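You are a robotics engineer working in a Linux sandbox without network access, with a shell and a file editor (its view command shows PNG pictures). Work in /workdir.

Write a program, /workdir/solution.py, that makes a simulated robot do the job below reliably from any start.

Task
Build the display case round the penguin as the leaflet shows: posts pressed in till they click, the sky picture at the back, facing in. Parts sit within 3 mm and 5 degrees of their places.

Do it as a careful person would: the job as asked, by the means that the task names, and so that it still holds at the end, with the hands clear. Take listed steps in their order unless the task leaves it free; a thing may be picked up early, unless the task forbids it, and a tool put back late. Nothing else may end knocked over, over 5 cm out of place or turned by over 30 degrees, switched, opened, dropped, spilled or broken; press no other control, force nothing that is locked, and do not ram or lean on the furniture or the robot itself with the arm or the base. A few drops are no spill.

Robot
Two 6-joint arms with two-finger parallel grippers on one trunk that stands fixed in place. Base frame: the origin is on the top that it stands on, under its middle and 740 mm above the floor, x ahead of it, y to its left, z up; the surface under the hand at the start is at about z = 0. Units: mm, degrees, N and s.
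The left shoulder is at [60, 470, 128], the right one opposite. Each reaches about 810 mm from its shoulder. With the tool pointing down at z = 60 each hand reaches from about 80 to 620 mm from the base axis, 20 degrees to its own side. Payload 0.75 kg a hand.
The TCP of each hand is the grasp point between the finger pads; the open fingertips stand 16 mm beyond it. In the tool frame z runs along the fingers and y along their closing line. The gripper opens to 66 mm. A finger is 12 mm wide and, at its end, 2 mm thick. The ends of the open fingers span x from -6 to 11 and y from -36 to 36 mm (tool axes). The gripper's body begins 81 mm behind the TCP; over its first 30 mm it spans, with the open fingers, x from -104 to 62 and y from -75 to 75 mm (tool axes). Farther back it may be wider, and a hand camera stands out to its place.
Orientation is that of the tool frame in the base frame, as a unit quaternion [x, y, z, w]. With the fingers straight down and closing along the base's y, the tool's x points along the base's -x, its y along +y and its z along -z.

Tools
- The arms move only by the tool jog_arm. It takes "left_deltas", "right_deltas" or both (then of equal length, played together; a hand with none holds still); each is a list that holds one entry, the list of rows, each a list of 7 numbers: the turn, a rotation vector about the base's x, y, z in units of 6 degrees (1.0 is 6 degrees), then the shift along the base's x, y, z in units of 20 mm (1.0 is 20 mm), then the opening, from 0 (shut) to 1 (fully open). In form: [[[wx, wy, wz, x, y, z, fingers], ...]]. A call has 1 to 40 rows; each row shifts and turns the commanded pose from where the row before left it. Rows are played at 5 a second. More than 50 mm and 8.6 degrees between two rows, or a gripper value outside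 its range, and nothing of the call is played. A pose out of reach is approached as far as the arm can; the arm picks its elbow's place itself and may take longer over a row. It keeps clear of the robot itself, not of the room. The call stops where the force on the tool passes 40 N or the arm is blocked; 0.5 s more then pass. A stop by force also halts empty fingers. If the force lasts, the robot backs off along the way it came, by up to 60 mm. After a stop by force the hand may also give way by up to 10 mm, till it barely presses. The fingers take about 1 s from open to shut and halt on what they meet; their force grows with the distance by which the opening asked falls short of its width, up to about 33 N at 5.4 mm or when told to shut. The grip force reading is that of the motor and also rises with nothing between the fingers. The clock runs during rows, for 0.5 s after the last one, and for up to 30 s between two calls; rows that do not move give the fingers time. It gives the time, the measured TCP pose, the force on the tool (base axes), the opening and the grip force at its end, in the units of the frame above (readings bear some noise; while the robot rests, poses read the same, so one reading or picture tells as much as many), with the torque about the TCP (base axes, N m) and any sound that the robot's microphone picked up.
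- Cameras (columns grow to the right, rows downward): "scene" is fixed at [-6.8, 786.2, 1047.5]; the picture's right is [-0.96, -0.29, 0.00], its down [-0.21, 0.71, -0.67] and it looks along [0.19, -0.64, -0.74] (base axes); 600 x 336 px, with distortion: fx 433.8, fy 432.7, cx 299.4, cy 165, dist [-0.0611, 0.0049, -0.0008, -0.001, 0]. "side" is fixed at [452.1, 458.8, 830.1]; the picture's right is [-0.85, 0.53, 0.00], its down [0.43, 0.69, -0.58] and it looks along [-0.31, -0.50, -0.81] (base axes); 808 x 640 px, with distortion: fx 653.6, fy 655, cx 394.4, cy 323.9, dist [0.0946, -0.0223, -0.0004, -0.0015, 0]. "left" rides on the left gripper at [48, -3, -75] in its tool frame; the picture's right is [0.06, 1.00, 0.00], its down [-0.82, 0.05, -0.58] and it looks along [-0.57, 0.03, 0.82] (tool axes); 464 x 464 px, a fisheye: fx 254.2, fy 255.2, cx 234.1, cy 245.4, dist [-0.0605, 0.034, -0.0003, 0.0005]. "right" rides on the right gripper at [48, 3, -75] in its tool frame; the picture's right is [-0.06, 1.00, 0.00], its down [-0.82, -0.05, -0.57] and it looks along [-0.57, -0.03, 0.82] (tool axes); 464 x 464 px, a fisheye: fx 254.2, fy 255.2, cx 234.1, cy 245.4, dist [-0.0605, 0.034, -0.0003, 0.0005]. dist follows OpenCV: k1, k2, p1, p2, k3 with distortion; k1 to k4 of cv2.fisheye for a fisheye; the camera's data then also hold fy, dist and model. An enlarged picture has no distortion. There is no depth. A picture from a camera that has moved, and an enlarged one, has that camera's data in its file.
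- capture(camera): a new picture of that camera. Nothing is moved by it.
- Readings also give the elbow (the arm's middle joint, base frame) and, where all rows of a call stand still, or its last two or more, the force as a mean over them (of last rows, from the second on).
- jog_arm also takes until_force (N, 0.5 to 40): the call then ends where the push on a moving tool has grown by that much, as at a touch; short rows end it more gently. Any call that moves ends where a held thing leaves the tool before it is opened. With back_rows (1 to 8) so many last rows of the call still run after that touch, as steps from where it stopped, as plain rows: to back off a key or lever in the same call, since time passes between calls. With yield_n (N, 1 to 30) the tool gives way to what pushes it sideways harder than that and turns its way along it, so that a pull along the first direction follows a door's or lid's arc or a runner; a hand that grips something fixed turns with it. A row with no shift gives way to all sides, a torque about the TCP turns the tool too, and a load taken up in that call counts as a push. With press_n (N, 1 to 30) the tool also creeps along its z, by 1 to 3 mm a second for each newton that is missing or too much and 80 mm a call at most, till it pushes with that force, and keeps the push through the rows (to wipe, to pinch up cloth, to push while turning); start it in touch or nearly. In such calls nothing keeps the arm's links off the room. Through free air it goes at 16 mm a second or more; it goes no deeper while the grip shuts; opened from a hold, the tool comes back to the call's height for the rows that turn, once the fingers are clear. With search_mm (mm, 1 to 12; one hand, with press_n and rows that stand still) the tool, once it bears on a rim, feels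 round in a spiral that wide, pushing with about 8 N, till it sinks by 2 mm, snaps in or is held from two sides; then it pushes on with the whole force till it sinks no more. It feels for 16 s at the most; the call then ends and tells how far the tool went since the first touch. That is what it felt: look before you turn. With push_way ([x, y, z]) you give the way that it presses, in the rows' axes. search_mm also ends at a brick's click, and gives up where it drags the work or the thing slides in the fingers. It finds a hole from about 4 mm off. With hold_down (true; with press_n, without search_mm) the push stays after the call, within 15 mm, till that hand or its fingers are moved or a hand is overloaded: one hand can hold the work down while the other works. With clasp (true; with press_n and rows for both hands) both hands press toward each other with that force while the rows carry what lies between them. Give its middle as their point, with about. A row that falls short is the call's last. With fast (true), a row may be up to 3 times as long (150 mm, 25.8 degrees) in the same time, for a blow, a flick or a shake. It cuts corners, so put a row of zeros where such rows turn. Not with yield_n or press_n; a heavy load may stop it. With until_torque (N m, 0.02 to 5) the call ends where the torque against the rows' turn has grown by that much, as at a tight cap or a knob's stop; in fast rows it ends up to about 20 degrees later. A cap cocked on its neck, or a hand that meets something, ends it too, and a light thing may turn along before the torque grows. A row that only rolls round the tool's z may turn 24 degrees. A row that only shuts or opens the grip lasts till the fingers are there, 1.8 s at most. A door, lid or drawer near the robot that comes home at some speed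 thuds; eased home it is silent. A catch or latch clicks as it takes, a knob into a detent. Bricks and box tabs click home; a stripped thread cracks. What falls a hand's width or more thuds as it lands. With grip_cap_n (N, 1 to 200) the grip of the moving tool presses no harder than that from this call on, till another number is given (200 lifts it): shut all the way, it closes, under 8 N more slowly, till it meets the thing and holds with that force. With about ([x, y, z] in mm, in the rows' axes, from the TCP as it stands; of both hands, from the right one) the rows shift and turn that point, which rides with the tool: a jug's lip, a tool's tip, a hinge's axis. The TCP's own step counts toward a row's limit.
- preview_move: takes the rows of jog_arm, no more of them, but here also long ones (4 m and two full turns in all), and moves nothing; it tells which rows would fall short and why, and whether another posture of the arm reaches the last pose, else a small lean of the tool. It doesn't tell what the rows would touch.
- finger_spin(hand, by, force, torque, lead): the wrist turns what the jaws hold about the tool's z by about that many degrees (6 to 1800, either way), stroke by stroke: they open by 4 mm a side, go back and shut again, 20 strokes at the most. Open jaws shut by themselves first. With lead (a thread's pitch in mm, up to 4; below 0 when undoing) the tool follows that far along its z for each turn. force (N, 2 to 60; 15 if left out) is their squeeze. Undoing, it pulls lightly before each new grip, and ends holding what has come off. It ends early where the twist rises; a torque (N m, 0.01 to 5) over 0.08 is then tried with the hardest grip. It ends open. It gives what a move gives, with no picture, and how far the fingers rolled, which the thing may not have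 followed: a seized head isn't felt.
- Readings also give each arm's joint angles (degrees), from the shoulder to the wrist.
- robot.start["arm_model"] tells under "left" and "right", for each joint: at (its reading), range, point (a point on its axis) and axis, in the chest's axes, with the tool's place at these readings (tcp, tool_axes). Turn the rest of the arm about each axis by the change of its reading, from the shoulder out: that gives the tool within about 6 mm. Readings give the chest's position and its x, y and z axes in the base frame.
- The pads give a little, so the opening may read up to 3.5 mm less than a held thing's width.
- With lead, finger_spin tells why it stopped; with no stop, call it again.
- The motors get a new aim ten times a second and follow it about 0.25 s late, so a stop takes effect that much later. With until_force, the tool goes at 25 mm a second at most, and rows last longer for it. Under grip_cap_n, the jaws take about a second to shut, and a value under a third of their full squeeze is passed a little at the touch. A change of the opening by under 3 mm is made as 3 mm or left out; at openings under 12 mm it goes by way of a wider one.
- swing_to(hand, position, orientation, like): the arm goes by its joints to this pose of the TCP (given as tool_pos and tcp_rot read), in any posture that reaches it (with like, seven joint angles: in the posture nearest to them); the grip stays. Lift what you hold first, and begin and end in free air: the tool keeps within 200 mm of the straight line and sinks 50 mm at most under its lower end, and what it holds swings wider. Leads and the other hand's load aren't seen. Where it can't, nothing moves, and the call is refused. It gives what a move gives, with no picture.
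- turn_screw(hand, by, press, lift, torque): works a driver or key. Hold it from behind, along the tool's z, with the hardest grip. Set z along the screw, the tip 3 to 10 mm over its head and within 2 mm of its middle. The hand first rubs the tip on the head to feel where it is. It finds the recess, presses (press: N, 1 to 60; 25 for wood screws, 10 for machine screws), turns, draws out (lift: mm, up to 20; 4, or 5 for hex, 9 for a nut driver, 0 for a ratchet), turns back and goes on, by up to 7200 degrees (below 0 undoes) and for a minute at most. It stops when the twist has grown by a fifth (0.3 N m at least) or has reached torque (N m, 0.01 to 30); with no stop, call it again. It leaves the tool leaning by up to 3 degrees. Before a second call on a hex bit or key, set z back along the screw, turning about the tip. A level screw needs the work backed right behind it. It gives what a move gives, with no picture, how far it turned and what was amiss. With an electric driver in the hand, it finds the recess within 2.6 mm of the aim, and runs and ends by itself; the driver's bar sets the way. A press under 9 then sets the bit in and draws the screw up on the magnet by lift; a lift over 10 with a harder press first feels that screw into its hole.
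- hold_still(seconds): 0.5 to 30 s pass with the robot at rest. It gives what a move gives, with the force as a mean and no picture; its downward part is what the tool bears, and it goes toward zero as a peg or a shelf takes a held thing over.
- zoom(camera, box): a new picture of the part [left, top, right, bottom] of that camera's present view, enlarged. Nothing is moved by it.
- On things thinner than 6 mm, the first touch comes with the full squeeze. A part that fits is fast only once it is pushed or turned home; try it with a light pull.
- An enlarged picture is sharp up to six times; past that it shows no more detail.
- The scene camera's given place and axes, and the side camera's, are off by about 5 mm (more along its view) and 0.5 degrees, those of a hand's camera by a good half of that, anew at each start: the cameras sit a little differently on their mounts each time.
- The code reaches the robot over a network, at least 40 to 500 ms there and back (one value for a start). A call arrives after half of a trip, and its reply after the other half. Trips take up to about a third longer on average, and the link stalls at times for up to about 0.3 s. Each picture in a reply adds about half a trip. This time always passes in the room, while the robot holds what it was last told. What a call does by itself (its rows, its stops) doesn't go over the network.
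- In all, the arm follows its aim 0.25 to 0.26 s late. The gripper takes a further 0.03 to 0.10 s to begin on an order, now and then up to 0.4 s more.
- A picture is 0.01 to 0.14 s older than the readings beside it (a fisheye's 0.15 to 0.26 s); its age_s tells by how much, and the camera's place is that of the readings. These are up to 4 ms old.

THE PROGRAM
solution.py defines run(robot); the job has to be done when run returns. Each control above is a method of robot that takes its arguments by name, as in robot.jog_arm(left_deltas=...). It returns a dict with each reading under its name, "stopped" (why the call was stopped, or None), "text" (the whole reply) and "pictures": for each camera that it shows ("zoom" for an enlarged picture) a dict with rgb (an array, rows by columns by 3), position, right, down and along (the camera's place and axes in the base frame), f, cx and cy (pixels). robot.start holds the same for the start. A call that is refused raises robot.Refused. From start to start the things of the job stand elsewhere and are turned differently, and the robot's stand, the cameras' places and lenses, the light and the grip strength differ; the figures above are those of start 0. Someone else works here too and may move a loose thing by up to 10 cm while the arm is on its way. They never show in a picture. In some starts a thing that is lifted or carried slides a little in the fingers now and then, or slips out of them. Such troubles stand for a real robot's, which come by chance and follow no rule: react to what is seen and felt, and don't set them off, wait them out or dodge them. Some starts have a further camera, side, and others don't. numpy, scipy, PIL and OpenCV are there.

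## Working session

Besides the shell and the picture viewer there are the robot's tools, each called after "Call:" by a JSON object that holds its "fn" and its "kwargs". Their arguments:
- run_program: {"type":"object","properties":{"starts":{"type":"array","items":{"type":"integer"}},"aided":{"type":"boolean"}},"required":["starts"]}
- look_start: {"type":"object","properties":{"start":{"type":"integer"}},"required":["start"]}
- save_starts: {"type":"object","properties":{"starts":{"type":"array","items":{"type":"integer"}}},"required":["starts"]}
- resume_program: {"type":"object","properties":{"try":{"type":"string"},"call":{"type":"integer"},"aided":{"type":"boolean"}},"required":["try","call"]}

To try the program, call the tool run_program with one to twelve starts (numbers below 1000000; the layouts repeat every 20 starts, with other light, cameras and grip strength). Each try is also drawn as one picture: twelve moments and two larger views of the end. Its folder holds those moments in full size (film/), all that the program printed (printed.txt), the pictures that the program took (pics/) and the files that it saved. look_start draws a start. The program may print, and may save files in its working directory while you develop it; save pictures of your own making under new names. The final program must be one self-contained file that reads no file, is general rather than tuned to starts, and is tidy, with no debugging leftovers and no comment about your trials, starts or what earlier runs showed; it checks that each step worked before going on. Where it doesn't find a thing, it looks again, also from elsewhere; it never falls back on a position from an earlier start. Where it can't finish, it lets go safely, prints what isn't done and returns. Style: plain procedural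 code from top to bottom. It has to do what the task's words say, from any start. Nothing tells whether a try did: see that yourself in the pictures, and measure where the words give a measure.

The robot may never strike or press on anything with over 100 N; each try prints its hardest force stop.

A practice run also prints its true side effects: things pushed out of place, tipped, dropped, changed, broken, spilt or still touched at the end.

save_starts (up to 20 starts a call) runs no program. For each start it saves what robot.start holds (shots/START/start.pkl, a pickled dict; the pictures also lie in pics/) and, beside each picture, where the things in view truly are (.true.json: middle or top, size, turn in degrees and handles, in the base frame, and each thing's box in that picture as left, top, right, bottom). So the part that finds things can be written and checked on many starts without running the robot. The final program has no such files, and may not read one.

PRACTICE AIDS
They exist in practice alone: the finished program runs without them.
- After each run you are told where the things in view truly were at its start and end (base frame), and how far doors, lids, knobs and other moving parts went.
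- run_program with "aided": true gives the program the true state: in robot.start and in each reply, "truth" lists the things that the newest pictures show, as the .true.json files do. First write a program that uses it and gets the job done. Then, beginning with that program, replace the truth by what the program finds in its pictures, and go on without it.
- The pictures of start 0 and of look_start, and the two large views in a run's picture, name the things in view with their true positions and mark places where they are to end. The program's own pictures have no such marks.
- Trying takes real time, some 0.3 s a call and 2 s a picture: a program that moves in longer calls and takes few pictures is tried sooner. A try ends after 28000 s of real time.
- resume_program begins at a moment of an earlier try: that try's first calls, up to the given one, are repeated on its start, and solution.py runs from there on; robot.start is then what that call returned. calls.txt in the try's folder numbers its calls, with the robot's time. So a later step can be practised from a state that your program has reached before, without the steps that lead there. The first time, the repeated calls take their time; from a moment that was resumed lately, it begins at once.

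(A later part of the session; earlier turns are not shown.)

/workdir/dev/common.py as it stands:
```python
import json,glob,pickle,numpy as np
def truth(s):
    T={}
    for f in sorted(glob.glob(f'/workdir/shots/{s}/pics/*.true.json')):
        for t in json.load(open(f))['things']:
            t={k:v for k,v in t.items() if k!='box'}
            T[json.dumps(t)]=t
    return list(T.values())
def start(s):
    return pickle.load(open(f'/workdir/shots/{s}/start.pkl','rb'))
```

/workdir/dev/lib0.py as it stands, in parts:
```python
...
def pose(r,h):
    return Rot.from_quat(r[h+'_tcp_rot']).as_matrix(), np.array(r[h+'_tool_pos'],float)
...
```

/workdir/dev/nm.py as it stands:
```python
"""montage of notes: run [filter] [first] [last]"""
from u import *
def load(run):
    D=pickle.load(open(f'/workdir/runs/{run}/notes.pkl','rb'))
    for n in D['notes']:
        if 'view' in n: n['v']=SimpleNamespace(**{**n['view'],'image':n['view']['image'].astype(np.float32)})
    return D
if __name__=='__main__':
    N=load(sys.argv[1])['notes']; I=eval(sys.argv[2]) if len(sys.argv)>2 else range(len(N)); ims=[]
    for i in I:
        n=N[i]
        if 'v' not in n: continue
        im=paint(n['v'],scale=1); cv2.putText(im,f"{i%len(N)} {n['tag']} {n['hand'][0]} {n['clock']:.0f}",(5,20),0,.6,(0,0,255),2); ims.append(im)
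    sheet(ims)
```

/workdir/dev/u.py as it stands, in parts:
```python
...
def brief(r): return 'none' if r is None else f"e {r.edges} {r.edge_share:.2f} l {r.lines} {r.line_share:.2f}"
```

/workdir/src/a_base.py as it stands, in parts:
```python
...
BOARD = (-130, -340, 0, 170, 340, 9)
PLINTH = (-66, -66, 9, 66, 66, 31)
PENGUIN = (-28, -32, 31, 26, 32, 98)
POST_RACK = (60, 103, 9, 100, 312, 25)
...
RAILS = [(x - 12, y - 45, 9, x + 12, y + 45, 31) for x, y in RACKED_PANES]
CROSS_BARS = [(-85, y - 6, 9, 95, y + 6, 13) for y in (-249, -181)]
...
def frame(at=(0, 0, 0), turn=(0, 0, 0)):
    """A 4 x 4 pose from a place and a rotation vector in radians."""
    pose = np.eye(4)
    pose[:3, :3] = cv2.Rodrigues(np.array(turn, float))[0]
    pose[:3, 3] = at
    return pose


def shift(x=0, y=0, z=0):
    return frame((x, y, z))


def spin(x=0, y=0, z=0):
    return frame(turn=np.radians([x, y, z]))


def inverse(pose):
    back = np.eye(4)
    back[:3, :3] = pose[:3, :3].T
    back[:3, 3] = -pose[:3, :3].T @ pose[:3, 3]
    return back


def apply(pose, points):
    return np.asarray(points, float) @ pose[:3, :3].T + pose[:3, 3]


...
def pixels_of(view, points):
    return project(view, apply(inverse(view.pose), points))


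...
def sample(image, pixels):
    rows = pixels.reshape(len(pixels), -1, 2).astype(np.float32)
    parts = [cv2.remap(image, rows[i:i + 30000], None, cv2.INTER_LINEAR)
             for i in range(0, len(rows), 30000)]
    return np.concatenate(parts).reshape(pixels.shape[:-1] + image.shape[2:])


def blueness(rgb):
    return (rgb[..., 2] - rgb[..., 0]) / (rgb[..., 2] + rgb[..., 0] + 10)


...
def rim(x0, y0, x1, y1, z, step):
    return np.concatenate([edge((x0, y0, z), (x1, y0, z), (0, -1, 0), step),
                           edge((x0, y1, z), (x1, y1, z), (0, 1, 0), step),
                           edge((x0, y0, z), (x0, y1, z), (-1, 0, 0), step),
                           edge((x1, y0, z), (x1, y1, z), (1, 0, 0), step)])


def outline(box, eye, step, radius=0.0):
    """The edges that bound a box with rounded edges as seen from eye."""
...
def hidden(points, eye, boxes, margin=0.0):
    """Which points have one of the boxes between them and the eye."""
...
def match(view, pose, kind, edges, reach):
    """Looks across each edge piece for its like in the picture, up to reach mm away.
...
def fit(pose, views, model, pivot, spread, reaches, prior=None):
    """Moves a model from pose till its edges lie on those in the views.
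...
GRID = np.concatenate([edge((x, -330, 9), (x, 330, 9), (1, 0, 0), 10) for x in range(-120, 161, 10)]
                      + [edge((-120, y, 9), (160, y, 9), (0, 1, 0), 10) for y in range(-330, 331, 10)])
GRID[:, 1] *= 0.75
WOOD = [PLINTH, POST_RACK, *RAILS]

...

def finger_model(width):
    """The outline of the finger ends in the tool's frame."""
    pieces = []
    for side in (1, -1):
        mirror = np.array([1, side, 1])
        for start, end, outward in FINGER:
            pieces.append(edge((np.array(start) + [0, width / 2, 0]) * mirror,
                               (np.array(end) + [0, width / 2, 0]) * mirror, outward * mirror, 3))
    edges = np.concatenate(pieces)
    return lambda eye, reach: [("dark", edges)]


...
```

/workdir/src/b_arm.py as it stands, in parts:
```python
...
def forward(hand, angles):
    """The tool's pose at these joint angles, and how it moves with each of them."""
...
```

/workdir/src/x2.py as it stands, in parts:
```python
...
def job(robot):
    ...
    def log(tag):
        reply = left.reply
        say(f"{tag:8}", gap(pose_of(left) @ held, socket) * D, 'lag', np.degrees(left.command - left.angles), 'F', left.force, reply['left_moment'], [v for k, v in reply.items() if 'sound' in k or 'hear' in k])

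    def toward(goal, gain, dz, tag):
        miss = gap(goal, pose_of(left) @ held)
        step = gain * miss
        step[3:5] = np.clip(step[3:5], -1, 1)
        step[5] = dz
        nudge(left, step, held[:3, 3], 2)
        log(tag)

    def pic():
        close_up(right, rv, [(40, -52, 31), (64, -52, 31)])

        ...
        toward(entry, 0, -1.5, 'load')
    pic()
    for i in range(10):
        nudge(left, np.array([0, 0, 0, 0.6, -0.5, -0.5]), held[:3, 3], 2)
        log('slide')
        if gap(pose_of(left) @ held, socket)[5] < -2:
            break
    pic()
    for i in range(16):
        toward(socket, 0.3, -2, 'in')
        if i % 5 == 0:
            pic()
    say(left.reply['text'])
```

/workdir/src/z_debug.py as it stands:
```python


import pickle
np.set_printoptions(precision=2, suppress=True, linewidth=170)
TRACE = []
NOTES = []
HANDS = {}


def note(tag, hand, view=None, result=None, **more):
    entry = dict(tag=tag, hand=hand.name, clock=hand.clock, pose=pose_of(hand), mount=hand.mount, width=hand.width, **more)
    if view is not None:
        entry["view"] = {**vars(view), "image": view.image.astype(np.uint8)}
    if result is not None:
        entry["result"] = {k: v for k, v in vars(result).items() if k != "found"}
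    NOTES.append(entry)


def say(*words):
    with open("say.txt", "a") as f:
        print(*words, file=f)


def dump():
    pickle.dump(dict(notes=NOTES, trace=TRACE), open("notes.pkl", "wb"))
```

Call:
{"fn": "resume_program", "kwargs": {"try": "011_start15", "call": 72, "aided": true}}

```text
start 15: the program ran to its end; ended at 122 s after 43 calls; force stops 0; side effects: case post is still touched; picture: runs/012_start15/film.png
truly, at the start (base frame, mm): sky pane middle [370.0, -215.0, 68.0], turned -90.0 degrees; clear pane middle [310.0, -215.0, 68.0], turned -90.0 degrees; clear pane middle [250.0, -215.0, 68.0], turned -90.0 degrees; clear pane middle [190.0, -215.0, 68.0], turned -90.0 degrees; case lid middle [247.0, 255.0, 22.0], turned -10.0 degrees; grooved corner post middle [355.0, 290.0, 75.0], turned -90.0 degrees; grooved corner post middle [355.0, 235.0, 75.0], turned -90.0 degrees; grooved corner post middle [355.0, 180.0, 75.0], turned -90.0 degrees; grooved corner post middle [355.0, 125.0, 75.0], turned -90.0 degrees; penguin plinth middle [275.0, 0.0, 54.0], turned -90.0 degrees; blue work board middle [295.0, 0.0, 16.0], turned -90.0 degrees; display case leaflet middle [590.0, 2.0, 133.0], turned -89.0 degrees; clay doughnut middle [240.0, 580.0, 9.0], turned 90.0 degrees
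truly, at the end (base frame, mm): sky pane middle [370.0, -215.0, 68.0], turned -90.0 degrees; clear pane middle [310.0, -215.0, 68.0], turned -90.0 degrees; clear pane middle [250.0, -215.0, 68.0], turned -90.0 degrees; clear pane middle [190.0, -215.0, 68.0], turned -90.0 degrees; case lid middle [247.0, 255.0, 22.0], turned -10.0 degrees; grooved corner post middle [327.0, -53.0, 84.0], turned -90.0 degrees; grooved corner post middle [355.0, 235.0, 75.0], turned -90.0 degrees; grooved corner post middle [355.0, 180.0, 75.0], turned -90.0 degrees; grooved corner post middle [355.0, 125.0, 75.0], turned -90.0 degrees; penguin plinth middle [275.0, 0.0, 54.0], turned -90.0 degrees; blue work board middle [295.0, 0.0, 16.0], turned -90.0 degrees; display case leaflet middle [590.0, 2.0, 133.0], turned -89.0 degrees
```

```bash
cd /workdir/runs/012_start15; cat say.txt | cut -c1-190; cd /workdir/dev; python3 nm.py 012_start15
```

```text
up       [ 4.03  3.97  0.65 -1.01  1.65 19.36] lag [ 0.23 -0.04 -0.8  -1.08 -0.35  0.78] F [-4.8  5.4 -1.7] [-0.14, -0.06, 0.08] []
up       [ 3.98  3.89  0.79 -0.82  1.85 19.48] lag [ 0.23 -0.04 -0.8  -1.08 -0.35  0.78] F [-4.8  5.4 -1.7] [-0.14, -0.06, 0.08] []
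down     [ 4.24  4.    0.83 -0.22  2.09 17.6 ] lag [ 0.2  -0.18 -0.45 -0.59 -0.54  0.02] F [-3.2  3.6 -2. ] [0.02, -0.03, 0.04] []
down     [ 3.8   3.99  0.16 -1.    0.56 17.99] lag [ 0.25 -0.14 -0.18 -0.9  -0.73  0.34] F [-0.6  0.3  0.7] [0.08, -0.03, -0.05] []
down     [ 3.8   3.94  0.01 -0.61  0.56 17.88] lag [ 0.29 -0.15  0.18 -0.89 -0.99  0.34] F [-0.4  1.2  1.6] [0.04, 0.13, -0.04] []
down     [ 3.99  3.81  0.14 -0.08  1.61 15.17] lag [ 0.31 -0.13  0.04 -0.68 -0.81  0.26] F [ 1.  -0.5  1.5] [0.11, 0.1, -0.06] []
down     [ 4.07  3.89  0.11 -0.71  2.08 12.87] lag [ 0.31 -0.09 -0.05 -0.6  -0.78  0.22] F [ 1.7 -2.1  1.2] [0.11, 0.02, -0.08] []
down     [ 3.89  3.91  0.2  -0.74  1.38 11.87] lag [ 0.32 -0.   -0.05 -0.61 -0.68  0.11] F [ 1.3 -1.   1.6] [0.11, 0.05, -0.07] []
down     [ 3.81  3.91 -0.48 -1.85  1.09 10.06] lag [ 0.36 -0.02 -0.04 -1.01 -0.85  0.87] F [ 0.9 -1.9  2.1] [0.09, 0.03, -0.03] []
down     [ 3.89  4.04 -0.35 -2.17  1.86  7.06] lag [ 0.41  0.02 -0.33 -1.25 -0.76  1.19] F [ 1.6 -2.5  0.9] [0.1, 0.04, -0.06] []
down     [ 3.82  4.02 -0.17 -1.91  1.63  6.66] lag [ 0.44  0.19 -0.34 -1.32 -0.81  1.21] F [0.4 0.  1.2] [0.17, 0.04, -0.05] []
down     [ 4.    4.31  0.15 -2.02  1.75  3.59] lag [ 0.48  0.05 -0.3  -1.38 -0.87  0.94] F [0.2 1.9 1.4] [0.08, 0.13, -0.07] []
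down     [ 3.98  4.19  0.28 -1.29  1.41  3.48] lag [ 0.49  0.1  -0.01 -1.21 -1.07  0.54] F [ 1.1 -0.2  1.3] [0.08, 0.11, -0.06] []
down     [ 3.91  3.95  0.37 -0.37  1.1   2.16] lag [ 0.48  0.14  0.03 -1.04 -0.91  0.32] F [ 0.3 -0.5  1.6] [0.1, 0.06, -0.06] []
down     [ 4.01  4.    0.27 -0.65  2.22 -0.04] lag [ 0.54  0.22 -0.13 -1.01 -0.89  0.3 ] F [-0.4  1.   4.3] [0.4, 0.08, -0.08] []
load     [ 3.91  3.89  0.22 -0.45  1.56 -0.95] lag [ 0.51  0.23 -0.06 -1.01 -0.84  0.35] F [ 0.4 -1.   2.3] [0.1, 0.05, -0.11] []
load     [ 3.77  3.62 -0.02 -0.06  0.82 -1.78] lag [ 0.48  0.28 -0.05 -1.05 -0.73  0.69] F [-0.6  0.5  4.3] [0.04, -0.04, -0.04] []
load     [ 3.66  3.73  0.03 -0.14  0.55 -1.87] lag [ 0.52  0.33  0.08 -1.14 -0.89  0.6 ] F [ 0.3 -0.5  3.8] [0.15, 0.04, -0.07] []
slide    [ 3.66  3.73  0.03  0.17  0.45 -2.17] lag [ 0.51  0.45 -0.07 -1.15 -0.85  0.62] F [-1.   3.1  5.2] [0.12, -0.01, -0.05] []
in       [  3.39   2.98  -0.02   0.26   0.44 -12.65] lag [ 0.46 -0.74  0.6  -0.82 -1.18  0.39] F [ 2.8 -4.7  4.1] [0.14, 0.07, -0.08] []
in       [  2.16   2.02   0.1    0.57   0.01 -12.89] lag [ 0.5  -0.52  0.5  -0.9  -1.09  0.4 ] F [ 1.9 -3.8  6.2] [0.18, 0.11, -0.06] []
in       [  1.27   1.49   0.41   0.92  -0.04 -12.98] lag [ 0.58 -0.27  0.37 -1.02 -0.97  0.22] F [ 2.6 -1.3  6.1] [0.26, 0.09, -0.11] []
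in       [  0.6    1.02   0.17   1.09  -0.64 -13.06] lag [ 0.69 -0.15  0.43 -1.37 -1.07  0.61] F [ 2.8 -1.8  8.7] [0.32, 0.08, -0.1] []
in       [  0.08   0.62   0.07   1.25  -0.68 -13.12] lag [ 0.8   0.11  0.24 -1.76 -0.96  1.06] F [ 3.2 -2.3  8.5] [0.25, 0.08, -0.06] []
in       [ -0.14   0.54   0.11   1.52  -1.36 -13.1 ] lag [ 0.9   0.11  0.56 -1.91 -1.2   1.03] F [ 2.5 -1.4  9.3] [0.31, 0.1, -0.11] []
in       [ -0.16   0.26   0.29   1.53  -1.17 -13.09] lag [ 0.85  0.3   0.61 -1.62 -1.16  0.6 ] F [ 1.7 -1.8 10.1] [0.24, 0.16, -0.04] []
in       [ -0.31   0.1    0.35   1.73  -1.4  -13.17] lag [ 0.86  0.45  0.67 -1.61 -1.1   0.48] F [ 2.5 -0.2 10.7] [0.31, 0.14, -0.1] []
in       [ -0.41  -0.     0.31   1.93  -1.87 -13.16] lag [ 0.89  0.52  0.86 -1.61 -1.15  0.4 ] F [ 0.5  1.3 11.1] [0.17, 0.07, -0.02] []
in       [ -0.38  -0.24   0.13   2.03  -1.92 -13.15] lag [ 0.86  0.64  1.03 -1.41 -1.22  0.34] F [ 1.6 -0.9 12.3] [0.29, 0.11, -0.09] []
in       [ -0.7   -0.43   0.13   2.19  -2.45 -13.22] lag [ 0.87  0.88  0.81 -1.74 -0.82  0.74] F [ 2.2 -1.1 13.6] [0.24, 0.11, -0.09] []
in       [ -0.8   -0.48   0.23   2.1   -2.51 -13.1 ] lag [ 0.85  1.13  0.68 -1.84 -0.54  0.76] F [ 0.6 -0.2 13.5] [-0.02, -0.06, 0.04] []
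in       [ -0.8   -0.59  -0.07   1.97  -2.52 -13.1 ] lag [ 0.86  1.29  0.71 -1.98 -0.53  1.15] F [ 2.8 -0.2 15.2] [0.13, 0.0, -0.03] []
in       [ -0.87  -0.67  -0.04   2.02  -2.64 -13.09] lag [ 0.85  1.52  0.58 -2.1  -0.26  1.35] F [ 1.  -0.6 14.7] [-0.01, -0.08, -0.03] []
in       [ -0.8   -0.53   0.08   1.79  -2.51 -13.2 ] lag [ 0.84  1.68  0.62 -2.09 -0.21  1.22] F [ 0.   0.4 15.2] [-0.13, -0.08, 0.02] []
in       [ -0.8   -0.48   0.23   1.5   -2.71 -13.2 ] lag [ 0.78  1.87  0.6  -2.07 -0.02  1.04] F [ 1.8  0.3 16.5] [-0.02, -0.01, -0.05] []
clock: 121.5
left_tool_pos: [327.0, -47.8, 121.2]
left_tcp_rot: [0.657, 0.671, -0.248, 0.238]
left_wrist_force: [1.8, 0.3, 16.5]
left_moment: [-0.02, -0.01, -0.05]
left_gripper_width: 15.1
left_grasp_force: 30.1
left_joint angles: [55.4, 26.7, 0.0, 81.9, 33.8, 42.0, -53.1]
left_elbow: [167.0, 314.8, 368.9]
right_tool_pos: [204.9, -208.6, 197.5]
right_tcp_rot: [-0.39, 0.884, 0.14, 0.218]
right_wrist_force: [0.3, -0.4, -0.1]
right_moment: [-0.02, -0.02, 0.0]
right_gripper_width: 66.1
right_grasp_force: 0.0
right_joint angles: [63.2, -29.6, 0.0, 128.8, -4.2, 51.2, 17.3]
right_elbow: [16.0, -555.8, 418.0]
left joints allow a turn about the tool's z of: [120.0, -220.0]
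chest position: [-0.1, 0.1, 127.9]
chest axes: [[1.0, 0.0, 0.0002], [0.0, 1.0, 0.0], [-0.0002, 0.0, 1.0]]
```

View /workdir/dev/t.png

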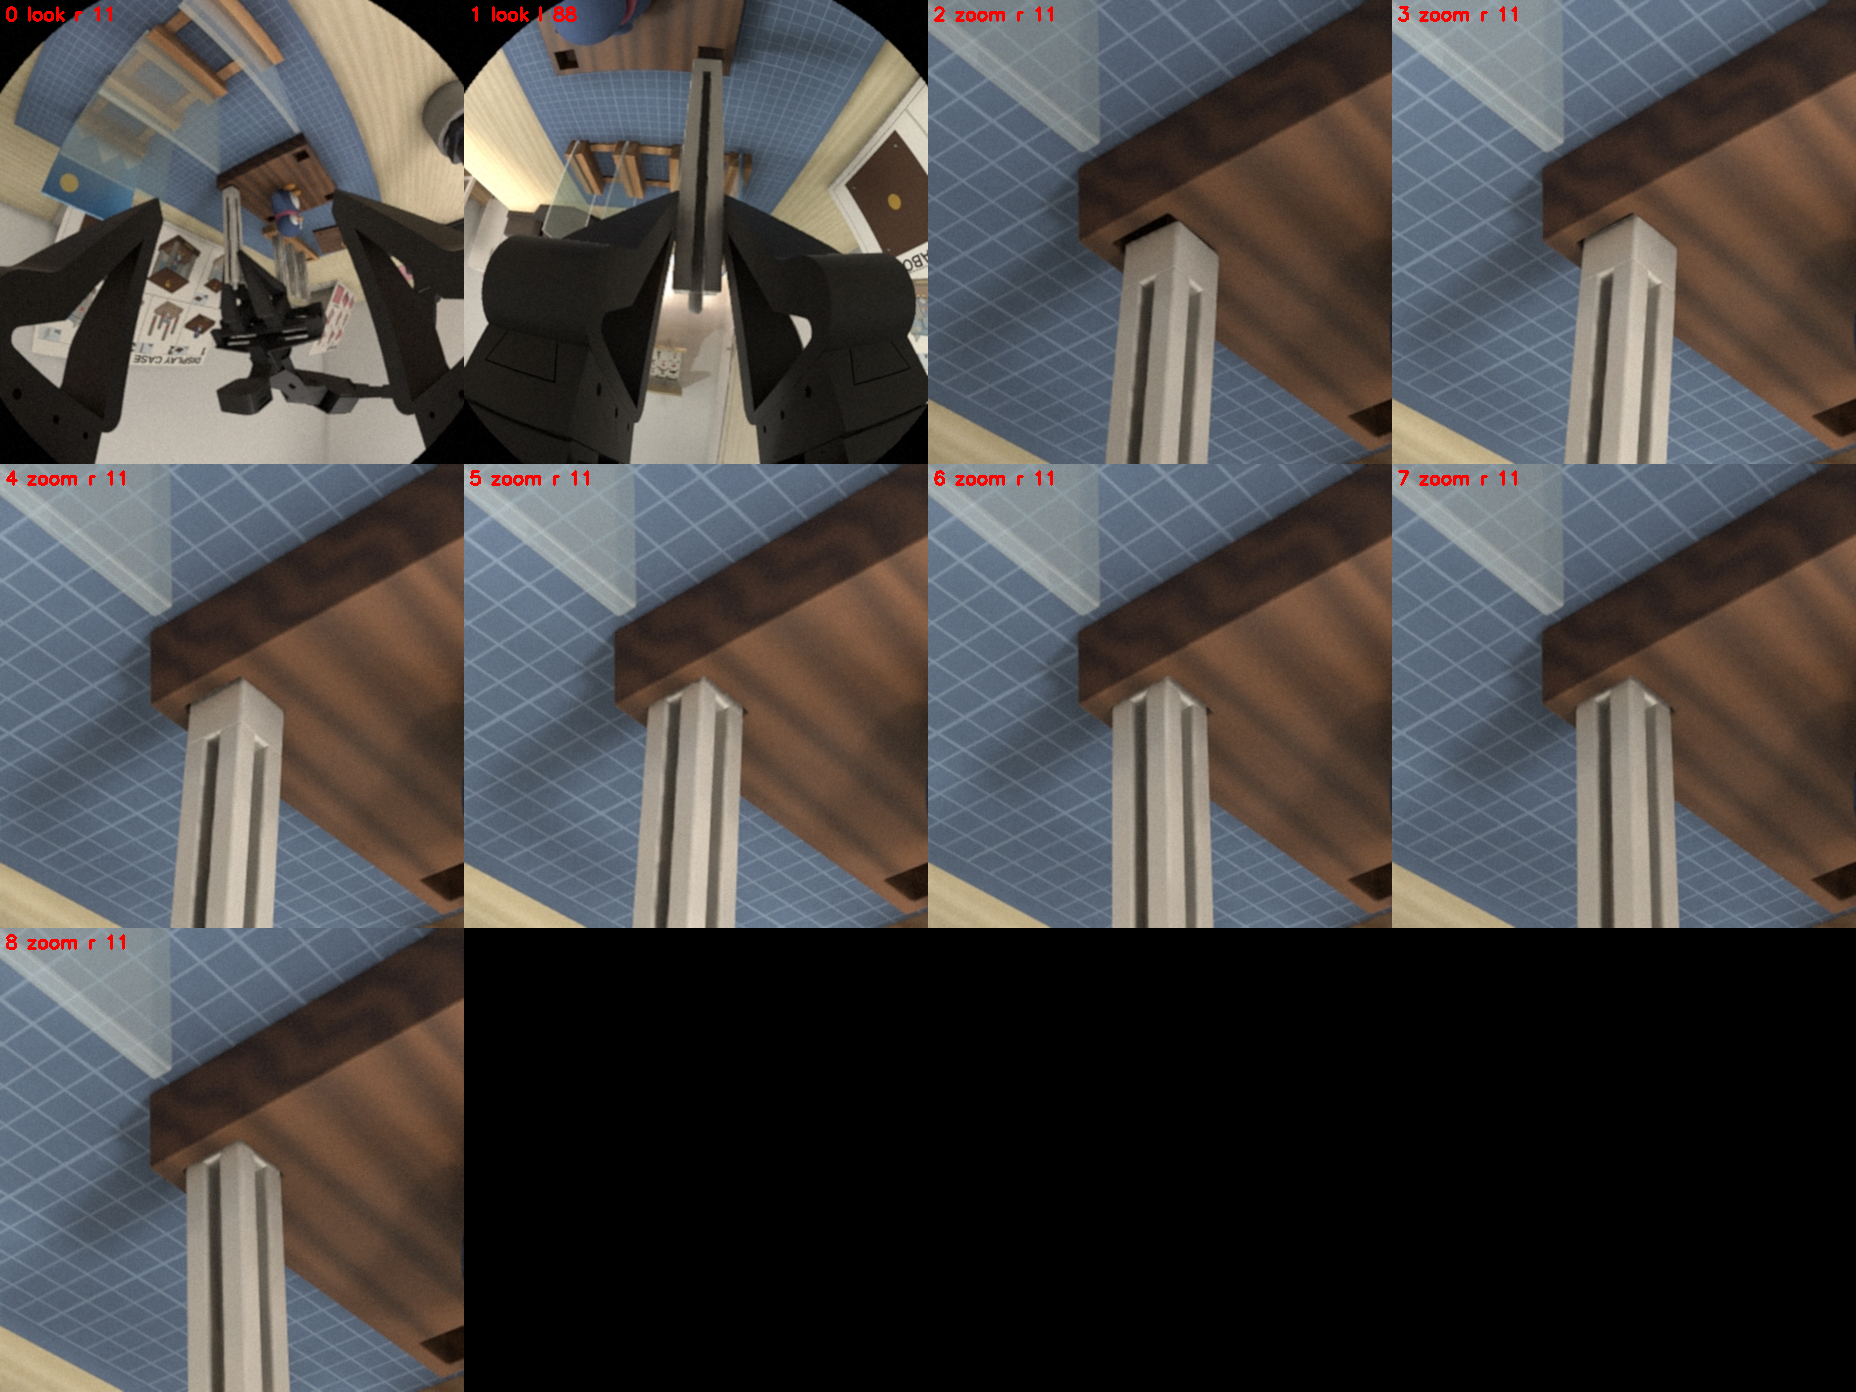

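```bash
cd /workdir/src; python3 - <<'E'
s=open('x2.py').read()
s=s.replace("""[v for k, v in reply.items() if 'sound' in k or 'hear' in k])""","""[l for l in reply['text'].split('\\n') if not l.startswith(('left', 'right', 'chest', 'clock'))], [k for k in reply if not k.startswith(('left', 'right', 'chest', 'clock', 'text', 'stopped', 'pictures', 'truth'))])""")
s=s.replace("""    for i in range(16):
        toward(socket, 0.3, -2, 'in')
        if i % 5 == 0:
            pic()
    say(left.reply['text'])""","""    for i in range(30):
        toward(socket, 0.4, -2 if i < 6 else -3.5, 'in')
        if i % 10 == 0:
            pic()
        if left.force[2] > 32:
            break
    pic()
    for i in range(20):
        toward(socket, 0.4, 5, 'out')
        if left.force[2] < -8:
            break
    pic()""")
open('x2.py','w').write(s)
E
cat a_base.py b_arm.py z_debug.py x2.py > ../solution.py
```

```text
(no output)
```

Call:
{"fn": "resume_program", "kwargs": {"try": "011_start15", "call": 72, "aided": true}}

```text
start 15: the program ran to its end; ended at 146 s after 69 calls; force stops 0; side effects: case post is still touched; picture: runs/013_start15/film.png
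truly, at the start (base frame, mm): sky pane middle [370.0, -215.0, 68.0], turned -90.0 degrees; clear pane middle [310.0, -215.0, 68.0], turned -90.0 degrees; clear pane middle [250.0, -215.0, 68.0], turned -90.0 degrees; clear pane middle [190.0, -215.0, 68.0], turned -90.0 degrees; case lid middle [247.0, 255.0, 22.0], turned -10.0 degrees; grooved corner post middle [355.0, 290.0, 75.0], turned -90.0 degrees; grooved corner post middle [355.0, 235.0, 75.0], turned -90.0 degrees; grooved corner post middle [355.0, 180.0, 75.0], turned -90.0 degrees; grooved corner post middle [355.0, 125.0, 75.0], turned -90.0 degrees; penguin plinth middle [275.0, 0.0, 54.0], turned -90.0 degrees; blue work board middle [295.0, 0.0, 16.0], turned -90.0 degrees; display case leaflet middle [590.0, 2.0, 133.0], turned -89.0 degrees; clay doughnut middle [240.0, 580.0, 9.0], turned 90.0 degrees
truly, at the end (base frame, mm): sky pane middle [370.0, -215.0, 68.0], turned -90.0 degrees; clear pane middle [310.0, -215.0, 68.0], turned -90.0 degrees; clear pane middle [250.0, -215.0, 68.0], turned -90.0 degrees; clear pane middle [190.0, -215.0, 68.0], turned -90.0 degrees; case lid middle [247.0, 255.0, 22.0], turned -10.0 degrees; grooved corner post middle [317.0, -40.0, 88.0], turned -90.0 degrees; grooved corner post middle [355.0, 235.0, 75.0], turned -90.0 degrees; grooved corner post middle [355.0, 180.0, 75.0], turned -90.0 degrees; grooved corner post middle [355.0, 125.0, 75.0], turned -90.0 degrees; penguin plinth middle [266.0, 11.0, 57.0], turned -90.0 degrees; blue work board middle [295.0, 0.0, 16.0], turned -90.0 degrees; display case leaflet middle [590.0, 2.0, 133.0], turned -89.0 degrees
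```

```bash
cd /workdir/runs/013_start15; tail -n +12 say.txt | cut -c1-220
```

```text
down     [4.08 3.86 0.14 0.35 2.23 6.17] lag [ 0.64 -0.11  0.58 -0.88 -1.62  0.64] F [ 0.7 -0.7  2.1] [0.14, 0.02, -0.08] [] []
down     [ 3.91  3.98  0.02 -1.25  1.15  3.28] lag [ 0.6  -0.13  0.39 -1.11 -1.38  0.84] F [-0.3 -0.6  1.5] [0.11, 0.06, -0.08] [] []
down     [ 3.99  3.96  0.2  -1.61  1.41  1.58] lag [ 0.52 -0.03  0.29 -0.93 -1.27  0.54] F [ 1.2 -0.6  1.9] [0.14, 0.02, -0.08] [] []
load     [ 3.91  3.98  0.03 -1.63  1.18  0.88] lag [ 0.57 -0.03  0.42 -1.07 -1.44  0.75] F [ 0.1 -0.4  1.4] [0.15, 0.05, -0.03] [] []
load     [ 3.74  3.85  0.17 -0.47  0.92 -1.74] lag [ 0.63 -0.04  0.14 -1.2  -0.98  0.96] F [ 1.7 -1.7  3.8] [0.13, -0.01, -0.08] [] []
load     [ 3.74  3.85  0.17 -0.47  0.82 -1.84] lag [ 0.62  0.01  0.34 -1.1  -1.19  0.81] F [ 2.3 -1.5  3.5] [0.18, 0.01, -0.09] [] []
slide    [ 3.74  3.85  0.17 -0.37  0.82 -1.94] lag [ 0.61  0.18  0.14 -1.11 -1.15  0.81] F [-0.7  1.2  4.5] [0.05, -0.01, -0.05] [] []
slide    [ 3.92  3.82  0.09  0.08  0.65 -5.14] lag [ 0.56 -0.01 -0.01 -1.06 -0.98  0.94] F [-2.4  3.   0.9] [-0.09, -0.11, -0.02] [] []
in       [  2.97   3.14   0.28   0.19   0.54 -12.82] lag [ 0.74 -1.08  0.93 -1.07 -1.77  0.46] F [ 3.6 -3.1  5.1] [0.19, 0.1, -0.12] [] []
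in       [  1.41   1.58   0.2    1.09   0.08 -13.07] lag [ 0.8  -0.71  0.54 -1.29 -1.38  0.88] F [ 2.8 -3.1  5.6] [0.26, 0.08, -0.07] [] []
in       [  0.67   0.85   0.4    1.07  -0.32 -13.04] lag [ 0.76 -0.46  0.46 -1.16 -1.22  0.57] F [ 2.8 -2.2  6.2] [0.24, 0.1, -0.13] [] []
in       [  0.11   0.34   0.25   1.22  -0.45 -13.2 ] lag [ 0.82 -0.2   0.26 -1.39 -1.02  0.86] F [ 2.4 -2.5  5.7] [0.08, 0.02, -0.05] [] []
in       [  0.01   0.29   0.36   1.22  -0.52 -13.19] lag [ 0.86 -0.12  0.51 -1.22 -1.23  0.44] F [ 2.8 -2.8  7.5] [0.2, 0.1, -0.1] [] []
in       [ -0.07   0.04  -0.06   1.23  -0.65 -13.18] lag [ 0.91 -0.06  0.79 -1.2  -1.57  0.64] F [ 2.1 -0.9  7.1] [0.23, 0.0, -0.01] [] []
in       [ -0.49  -0.04  -0.02   1.42  -1.86 -13.24] lag [ 0.99  0.14  0.92 -1.52 -1.59  0.85] F [ 2.8 -2.  10.4] [0.33, 0.1, -0.05] [] []
in       [ -0.74  -0.4    0.2    2.    -2.76 -12.99] lag [ 0.91  0.49  0.89 -1.45 -1.21  0.71] F [ 1.7 -0.9 11. ] [0.29, 0.1, -0.09] [] []
in       [ -0.91  -0.64   0.03   2.03  -2.95 -12.96] lag [ 0.89  0.88  0.74 -1.65 -0.93  1.1 ] F [-1.6  3.7 10.8] [0.05, -0.05, 0.09] [] []
in       [ -0.83  -0.72   0.06   2.06  -2.92 -12.97] lag [ 0.84  1.2   0.77 -1.5  -0.8   1.  ] F [ 0.2  1.9 12.2] [0.0, 0.04, -0.02] [] []
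in       [ -0.91  -0.59   0.18   1.95  -3.25 -12.96] lag [ 0.84  1.5   0.8  -1.61 -0.65  0.94] F [ 0.6  1.3 14.1] [0.24, 0.04, -0.07] [] []
in       [ -1.16  -0.39   0.04   1.81  -3.58 -13.05] lag [ 1.    1.8   0.7  -2.35 -0.57  1.63] F [-0.5  3.2 16.3] [0.12, -0.07, 0.06] [] []
in       [ -0.84  -0.35   0.1    1.42  -3.74 -13.28] lag [ 0.93  1.98  1.   -2.04 -0.72  1.19] F [-1.6  5.  16.3] [-0.01, -0.12, 0.06] [] []
in       [ -0.92  -0.22   0.23   1.31  -4.27 -13.27] lag [ 0.95  2.23  1.12 -2.22 -0.7   1.1 ] F [ 1.8 -1.  19.6] [0.23, 0.03, -0.12] [] []
in       [ -0.84  -0.45   0.31   1.62  -4.32 -14.37] lag [ 0.87  2.52  1.   -2.12 -0.35  0.98] F [-1.3  5.  22.1] [-0.24, 0.04, -0.04] ['heard: snap'] ['heard']
in       [ -0.81  -0.48   0.23   1.76  -4.27 -14.47] lag [ 0.88  2.82  1.04 -2.11 -0.31  0.95] F [ 0.2  2.9 23.8] [0.07, 0.07, -0.11] [] []
in       [ -0.81  -0.48   0.23   1.76  -4.27 -14.47] lag [ 0.87  3.15  1.06 -2.11 -0.25  0.87] F [-1.5  6.  24.8] [-0.13, 0.05, -0.09] [] []
in       [ -0.81  -0.48   0.23   1.76  -4.27 -14.47] lag [ 0.87  3.49  1.07 -2.1  -0.18  0.79] F [-2.6  6.6 26. ] [-0.12, -0.09, 0.04] [] []
in       [ -0.84  -0.35   0.1    1.53  -4.43 -14.48] lag [ 0.93  3.75  1.19 -2.31 -0.31  0.91] F [-4.   7.6 26.7] [-0.16, -0.14, 0.07] [] []
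in       [ -0.84  -0.26  -0.1    1.44  -4.55 -14.58] lag [ 1.03  3.97  1.38 -2.58 -0.56  1.21] F [-3.7 11.1 29.5] [0.02, 0.01, -0.03] [] []
in       [ -0.81  -0.53   0.08   1.85  -4.99 -14.77] lag [ 0.92  4.31  1.37 -2.35 -0.28  0.99] F [-3.8  8.7 31.7] [0.01, 0.17, -0.15] [] []
in       [ -0.81  -0.38   0.02   1.57  -4.89 -15.08] lag [ 0.98  4.59  1.4  -2.55 -0.37  1.13] F [-4.5  8.8 31.7] [-0.1, -0.04, -0.01] [] []
in       [ -0.88  -0.52  -0.1    1.91  -5.51 -15.86] lag [ 0.99  4.81  1.42 -2.76 -0.22  1.48] F [-3.6  9.  32.6] [0.02, 0.09, -0.15] [] []
out      [  0.02   0.17   0.07   0.83  -1.97 -18.19] lag [ 1.15  4.2   1.26 -2.85 -0.17  1.53] F [-4.6 10.8 28.9] [-0.28, -0.07, 0.08] [] []
out      [  0.12   0.07   0.01   0.8   -1.59 -18.29] lag [ 1.11  3.65  1.21 -3.05  0.31  1.9 ] F [-1.5  4.3 26.6] [-0.37, -0.09, 0.03] [] []
out      [  0.52   0.19   0.05   0.56  -0.72 -18.33] lag [ 1.06  2.98  1.52 -2.74  0.32  1.62] F [ 1.3 -1.9 20.8] [-0.41, -0.13, 0.07] [] []
out      [  0.69   0.16  -0.04   0.48  -0.32 -18.34] lag [ 1.    2.34  1.74 -2.56  0.41  1.6 ] F [ 3.8 -5.5 18.8] [-0.43, -0.19, 0.03] [] []
out      [  0.87   0.19   0.03   0.42   0.38 -18.25] lag [ 0.94  1.76  1.91 -2.26  0.49  1.36] F [  7.3 -10.1  17.2] [-0.42, -0.17, -0.01] [] []
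out      [  0.87   0.19   0.03   0.32   0.58 -18.25] lag [ 0.9   1.21  1.96 -2.16  0.68  1.36] F [ 11.3 -16.4  14.3] [-0.32, -0.15, -0.06] [] []
out      [  1.12   0.34  -0.28  -1.19   2.92 -18.39] lag [ 0.92  0.87  1.75 -2.11  0.49  1.61] F [  9.4 -15.   10.8] [-0.35, -0.38, 0.1] [] []
out      [  1.19   0.42  -0.31  -1.84   3.96 -18.41] lag [ 0.91  0.51  1.54 -2.04  0.46  1.72] F [  9.2 -12.9   8.7] [-0.38, -0.35, 0.11] [] []
out      [  1.47   0.55  -0.19  -2.99   6.66 -18.34] lag [ 0.88  0.37  1.1  -1.68  0.33  1.44] F [  9.7 -14.5   7.9] [-0.23, -0.07, -0.13] [] []
out      [  1.62   0.56  -0.2   -3.21   7.32 -18.34] lag [ 0.76 -0.13  1.23 -1.17  0.08  1.02] F [  8.  -12.3   5. ] [-0.36, -0.27, 0.05] [] []
out      [  1.62   0.65  -0.4   -5.1    9.44 -18.07] lag [ 0.69 -0.25  0.74 -1.09 -0.11  1.14] F [  6.7 -10.3   3.9] [-0.12, -0.24, 0.0] [] []
out      [  1.62   0.69  -0.75  -6.49   9.84 -18.38] lag [ 0.59 -0.76  0.79 -1.04 -0.51  1.4 ] F [ 5.6 -9.9  2.4] [-0.32, -0.39, 0.07] [] []
out      [  1.45   0.75  -1.03  -8.31  10.95 -18.29] lag [ 0.59 -1.02  0.43 -1.38 -0.78  2.1 ] F [ 6.3 -9.5  1.8] [0.09, -0.17, -0.16] [] []
out      [  1.46   0.82  -0.36  -7.88  12.9  -18.49] lag [ 0.67 -1.27  0.04 -1.24 -0.73  1.86] F [ 5.  -9.4 -1.5] [-0.08, -0.06, -0.07] [] []
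out      [  1.56   0.77  -0.26  -7.8   13.58 -18.4 ] lag [ 0.62 -1.73  0.12 -0.85 -0.99  1.53] F [ 5.2 -7.  -3.8] [-0.14, -0.11, -0.01] [] []
out      [  1.53   0.8   -0.18  -8.75  15.45 -17.51] lag [ 0.6  -1.82 -0.28 -0.66 -1.15  1.36] F [ 5.9 -5.7 -5.3] [-0.12, -0.05, -0.09] [] []
out      [  1.28   0.34  -0.27  -8.82  14.6  -14.59] lag [ 0.36 -1.95 -0.31 -0.19 -1.1   1.09] F [ 4.2 -5.8 -5.4] [-0.08, -0.13, -0.07] [] []
out      [  1.1    0.56  -0.6  -10.13  14.16 -12.99] lag [ 0.33 -2.25 -0.34 -0.46 -1.46  1.5 ] F [ 1.2 -1.6 -8.1] [-0.23, -0.32, 0.07] [] []
```

```bash
cd /workdir/dev; cat > k2.py <<'E'
from u import *
import re
exec(open('/workdir/src/b_arm.py').read())
held,states=pickle.load(open('/workdir/runs/011_start15/state.pkl','rb'))
hand=SimpleNamespace(**states[0])
q=np.radians([55.4, 26.7, 81.9, 33.8, 42.0, -53.1]); J=forward(hand,q)[1]
L=[];T=[]
for run in ('012_start15','013_start15'):
  for l in open(f'/workdir/runs/{run}/say.txt'):
    if not l.startswith(('in ','out')): continue
    a=[np.array([float(x) for x in re.split('[ ,]+',m.strip())]) for m in re.findall(r'\[([-\d., e]+)\]',l)]
    L.append(np.radians(a[1])); T.append(-J.T@np.r_[a[3],a[2]/1000])
L=np.array(L);T=np.array(T)
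for j in range(6):
    A=np.c_[T[:,j],np.ones(len(L))]; c=np.linalg.lstsq(A,L[:,j],rcond=None)[0]
    print(j,'K',(1/c[0]).round(1),'off',np.degrees(c[1]).round(2),'sd tau',T[:,j].std().round(3),'res deg',np.degrees(L[:,j]-A@c).std().round(3),'lag sd deg',np.degrees(L[:,j].std()).round(2))
print('tau per N down',J.T@[0,0,0,0,0,-.001])
m=start(0)['arm_model']['left']
for k,v in m.items(): print(k,np.array(v))
E
python3 k2.py
```

```text
0 K 1286.4 off 0.8 sd tau 0.362 res deg 0.167 lag sd deg 0.17
1 K 182.4 off -1.3 sd tau 5.543 res deg 0.216 lag sd deg 1.75
2 K 369.4 off -0.02 sd tau 2.933 res deg 0.219 lag sd deg 0.5
3 K 59.5 off -0.93 sd tau 0.587 res deg 0.257 lag sd deg 0.62
4 K 128.2 off -1.25 sd tau 0.981 res deg 0.412 lag sd deg 0.6
5 K 13.8 off 0.87 sd tau 0.064 res deg 0.341 lag sd deg 0.43
tau per N down [ 0.    0.58  0.39 -0.07  0.07  0.  ]
at [51.18 12.08  0.   73.56  0.04 95.29 50.9 ]
range [[-175.  175.]
 [-104.   70.]
 [   0.    0.]
 [   2.  178.]
 [-175.  175.]
 [-105.  126.]
 [-175.  175.]]
point [[ 60.  470.  -48. ]
 [ 60.  470.    0. ]
 [ 60.  470.    0. ]
 [135.9 375.7 280.9]
 [260.9 220.3 296.1]
 [323.4 142.7 303.7]
 [322.3 144.  199. ]]
axis [[ 0.    0.   -1.  ]
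 [ 0.78  0.63  0.  ]
 [ 0.    0.    0.  ]
 [ 0.78  0.63  0.  ]
 [-0.63  0.78 -0.08]
 [ 0.78  0.63 -0.  ]
 [ 0.01 -0.01  1.  ]]
slides [False False False False False False False]
tcp [321.4 145.1 104. ]
tool_axes [[-1.    0.    0.01]
 [ 0.    1.    0.01]
 [-0.01  0.01 -1.  ]]
```

```bash
cd /workdir/src; python3 - <<'E'
s=open('a_base.py').read()
a=s.index('WOOD = [PLINTH'); b=s.index('def finger_model')
new='''

def plinth_edges(eye):
    """The plinth's outline in the case's frame."""
    edges = outline(PLINTH, eye, 8, 0.6)
    return edges[~hidden(edges[:, 0] + 1.5 * edges[:, 2], eye, [PLINTH, PENGUIN])]


def board_model(case):
    """The board's rim, racks and grid lines, with the plinth standing at case."""
    wood = [POST_RACK, *RAILS]

    def model(eye, reach):
        case_eye = apply(inverse(case), eye)

        def in_sight(edges, offset, margin):
            points = edges[:, 0] + offset * edges[:, 2]
            return edges[~(hidden(points, eye, wood + CROSS_BARS, margin)
                           | hidden(apply(inverse(case), points), case_eye, [PLINTH, PENGUIN], margin))]

        plinth = plinth_edges(case_eye) @ case[:3, :3].T
        plinth[:, 0] += case[:3, 3]
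        edges = np.concatenate([rim(*BOARD[:2], *BOARD[3:], 8) * [[1], [1], [-1]], plinth]
                               + [outline(box, eye, 8, 0.6) for box in wood])
        return [("on blue", in_sight(edges, 1.5, 0))] + ([("grid", in_sight(GRID, 0, 2))] if reach < 5 else [])

    return model


def board_guesses(view, edges, span, count):
    """The likeliest poses of the board, judged by where the picture is blue and where not."""
    blue = np.clip((blueness(view.image) - 0.04) / 0.08, -1, 1) * (view.image.max(2) > 50)
    blue = cv2.GaussianBlur(blue.astype(np.float32), (0, 0), 1)
    eye = view.pose[:3, 3]
    points = np.concatenate([edges[:, 0] + way * edges[:, 2] for way in (-9, -4, 4, 9)])
    weights = np.repeat([-1, -1, 1, 1], len(edges)) / np.linalg.norm(points - eye, axis=1)
    steps = np.linspace(-span, span, 2 * round(span / 6) + 1)
    shifts = np.stack(np.meshgrid(steps, steps, [-10, 0, 10]), -1).reshape(-1, 3)
    guesses = []
    for yaw in (-8, -4, 0, 4, 8):
        turned = shift(*eye) @ spin(z=yaw) @ shift(*-eye)
        scores = np.concatenate([sample(blue, pixels_of(view, apply(turned, points) + part[:, None])) @ weights
                                 for part in np.array_split(shifts, len(shifts) // 500 + 1)])
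        for _ in range(2):
            best = shifts[scores.argmax()]
            guesses.append((scores.max(), shift(*best) @ turned))
            scores[np.linalg.norm((shifts - best)[:, :2], axis=1) < 14] = -np.inf
    return [pose for _, pose in sorted(guesses, key=lambda guess: -guess[0])[:count]]


def board_found(view, model, result):
    """Whether the grid fits, and the edges fit better than they would one square further on."""
    if result.lines < 100 or result.line_share < 0.4 or result.edges < 30 or result.edge_share < 0.45:
        return False
    edges = model(apply(inverse(result.pose), view.pose[:3, 3]), 10)[0][1]
    counts = []
    for step in ((0, 0), (10, 0), (-10, 0), (0, 10), (0, -10)):
        _, _, offset, scale, _, _ = match(view, result.pose @ shift(*step), "on blue", edges, 3)
        counts.append((np.abs(offset) < 0.7 + scale).sum())
    result.counts = counts
    return counts[0] - max(counts[1:]) >= 8


def find_board(view, case, span):
    """Where the board is in the frame that the view's pose is given in; None if it isn't seen."""
    eye, model = view.pose[:3, 3], board_model(case)
    spread, wide = (4, 4, 4, 10, 10, 10), (20, 14, 8, 5, 4, 3, 2)
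    if span == 0:
        for reaches in ((7, 5, 4, 2), wide):
            result = fit(np.eye(4), [view], model, eye, spread, reaches)
            if board_found(view, model, result):
                return result
    results = [fit(guess, [view], model, eye, spread, wide)
               for guess in board_guesses(view, model(eye, 10)[0][1][::2], max(span, 42), 4)]
    result = max(results, key=lambda each: each.edges * each.edge_share * each.line_share)
    return result if board_found(view, model, result) else None


'''
open('a_base.py','w').write(s[:a].rstrip()+'\n'+new+s[b:])
E
cd ../dev; cat > t28.py <<'E'
from nm import *
exec(open('/workdir/src/b_arm.py').read())
for run in ('011_start4','011_start15','013_start15'):
    if not os.path.exists(f'/workdir/runs/{run}/notes.pkl'): continue
    for i,n in enumerate(load(run)['notes']):
        if n['tag']!='look': continue
        v=n['v']; v.pose=n['pose']@n['mount']; t=time.time()
        r=find_board(v,np.eye(4),0); dt=time.time()-t
        if r is None: print(run,i,None); continue
        out=[]
        for d in ((9,0),(0,-9),(12,12),(-20,5)):
            v.pose=shift(*d)@n['pose']@n['mount']; r2=find_board(v,np.eye(4),0)
            out.append(None if r2 is None else round(np.linalg.norm((inverse(r2.pose)@v.pose-inverse(r.pose)@n['pose']@n['mount'])[:3,3]),2))
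        print(run,i,n['hand'],brief(r),r.counts,round(dt,2),out)
E
python3 t28.py 2>&1 | sed 's/np.int64//g; s/np.float64//g'
```

```text
011_start4 2 left e 335 0.79 l 338 0.55 [(334), (60), (59), (268), (284)] 0.13 [(0.01), (0.01), (0.02), (0.02)]
011_start4 3 left e 260 0.65 l 345 0.58 [(264), (50), (45), (216), (232)] 0.11 [(0.0), (0.01), (0.04), (0.02)]
011_start4 4 left e 192 0.52 l 363 0.66 [(195), (35), (35), (161), (165)] 0.1 [(0.01), (0.01), (0.0), (0.0)]
011_start4 5 left e 183 0.53 l 368 0.65 [(186), (36), (33), (157), (160)] 0.1 [(0.0), (0.01), (0.01), (0.01)]
011_start15 2 left e 323 0.77 l 413 0.75 [(326), (67), (61), (250), (274)] 0.12 [(0.01), (0.02), (0.01), (0.03)]
011_start15 3 left e 264 0.66 l 411 0.78 [(262), (74), (55), (199), (218)] 0.1 [(0.02), (0.0), (0.01), (0.02)]
011_start15 4 left e 166 0.58 l 379 0.82 [(167), (21), (29), (152), (151)] 0.1 [(0.0), (0.01), (0.03), (0.02)]
011_start15 5 left e 169 0.62 l 377 0.79 [(169), (19), (23), (155), (158)] 0.1 [(0.01), (0.01), (0.01), (0.01)]
011_start15 7 left e 135 0.58 l 375 0.83 [(137), (21), (11), (120), (121)] 0.1 [(0.02), (0.02), (0.02), (0.01)]
011_start15 9 left e 160 0.57 l 426 0.82 [(161), (10), (6), (148), (145)] 0.1 [(0.0), (0.01), (0.02), (0.01)]
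011_start15 11 left e 204 0.82 l 579 0.83 [(208), (40), (52), (135), (136)] 0.07 [(0.01), (0.0), (0.01), (0.01)]
011_start15 12 left e 182 0.79 l 464 0.83 [(183), (22), (40), (135), (132)] 0.07 [(0.02), (0.01), (0.01), (0.0)]
011_start15 13 left e 179 0.80 l 449 0.84 [(182), (22), (42), (133), (129)] 0.06 [(0.02), (0.02), (0.2), (0.03)]
011_start15 14 left e 166 0.79 l 454 0.85 [(169), (23), (41), (123), (113)] 0.06 [(0.01), (0.01), (0.01), (0.01)]
011_start15 17 right e 220 0.58 l 515 0.59 [(221), (65), (51), (156), (158)] 0.11 [(0.04), (0.01), (0.04), (0.03)]
011_start15 20 left e 159 0.74 l 382 0.83 [(166), (25), (43), (120), (117)] 0.06 [(0.05), (0.06), (0.03), (0.05)]
011_start15 22 right e 222 0.59 l 534 0.61 [(226), (62), (50), (156), (157)] 0.11 [(0.01), (0.01), (0.04), (0.03)]
013_start15 0 right e 223 0.57 l 508 0.57 [(226), (62), (45), (168), (167)] 0.11 [(0.01), (0.0), (0.02), (0.02)]
013_start15 1 left e 173 0.79 l 569 0.88 [(175), (24), (39), (123), (125)] 0.07 [(0.0), (0.0), (0.01), (0.02)]
```

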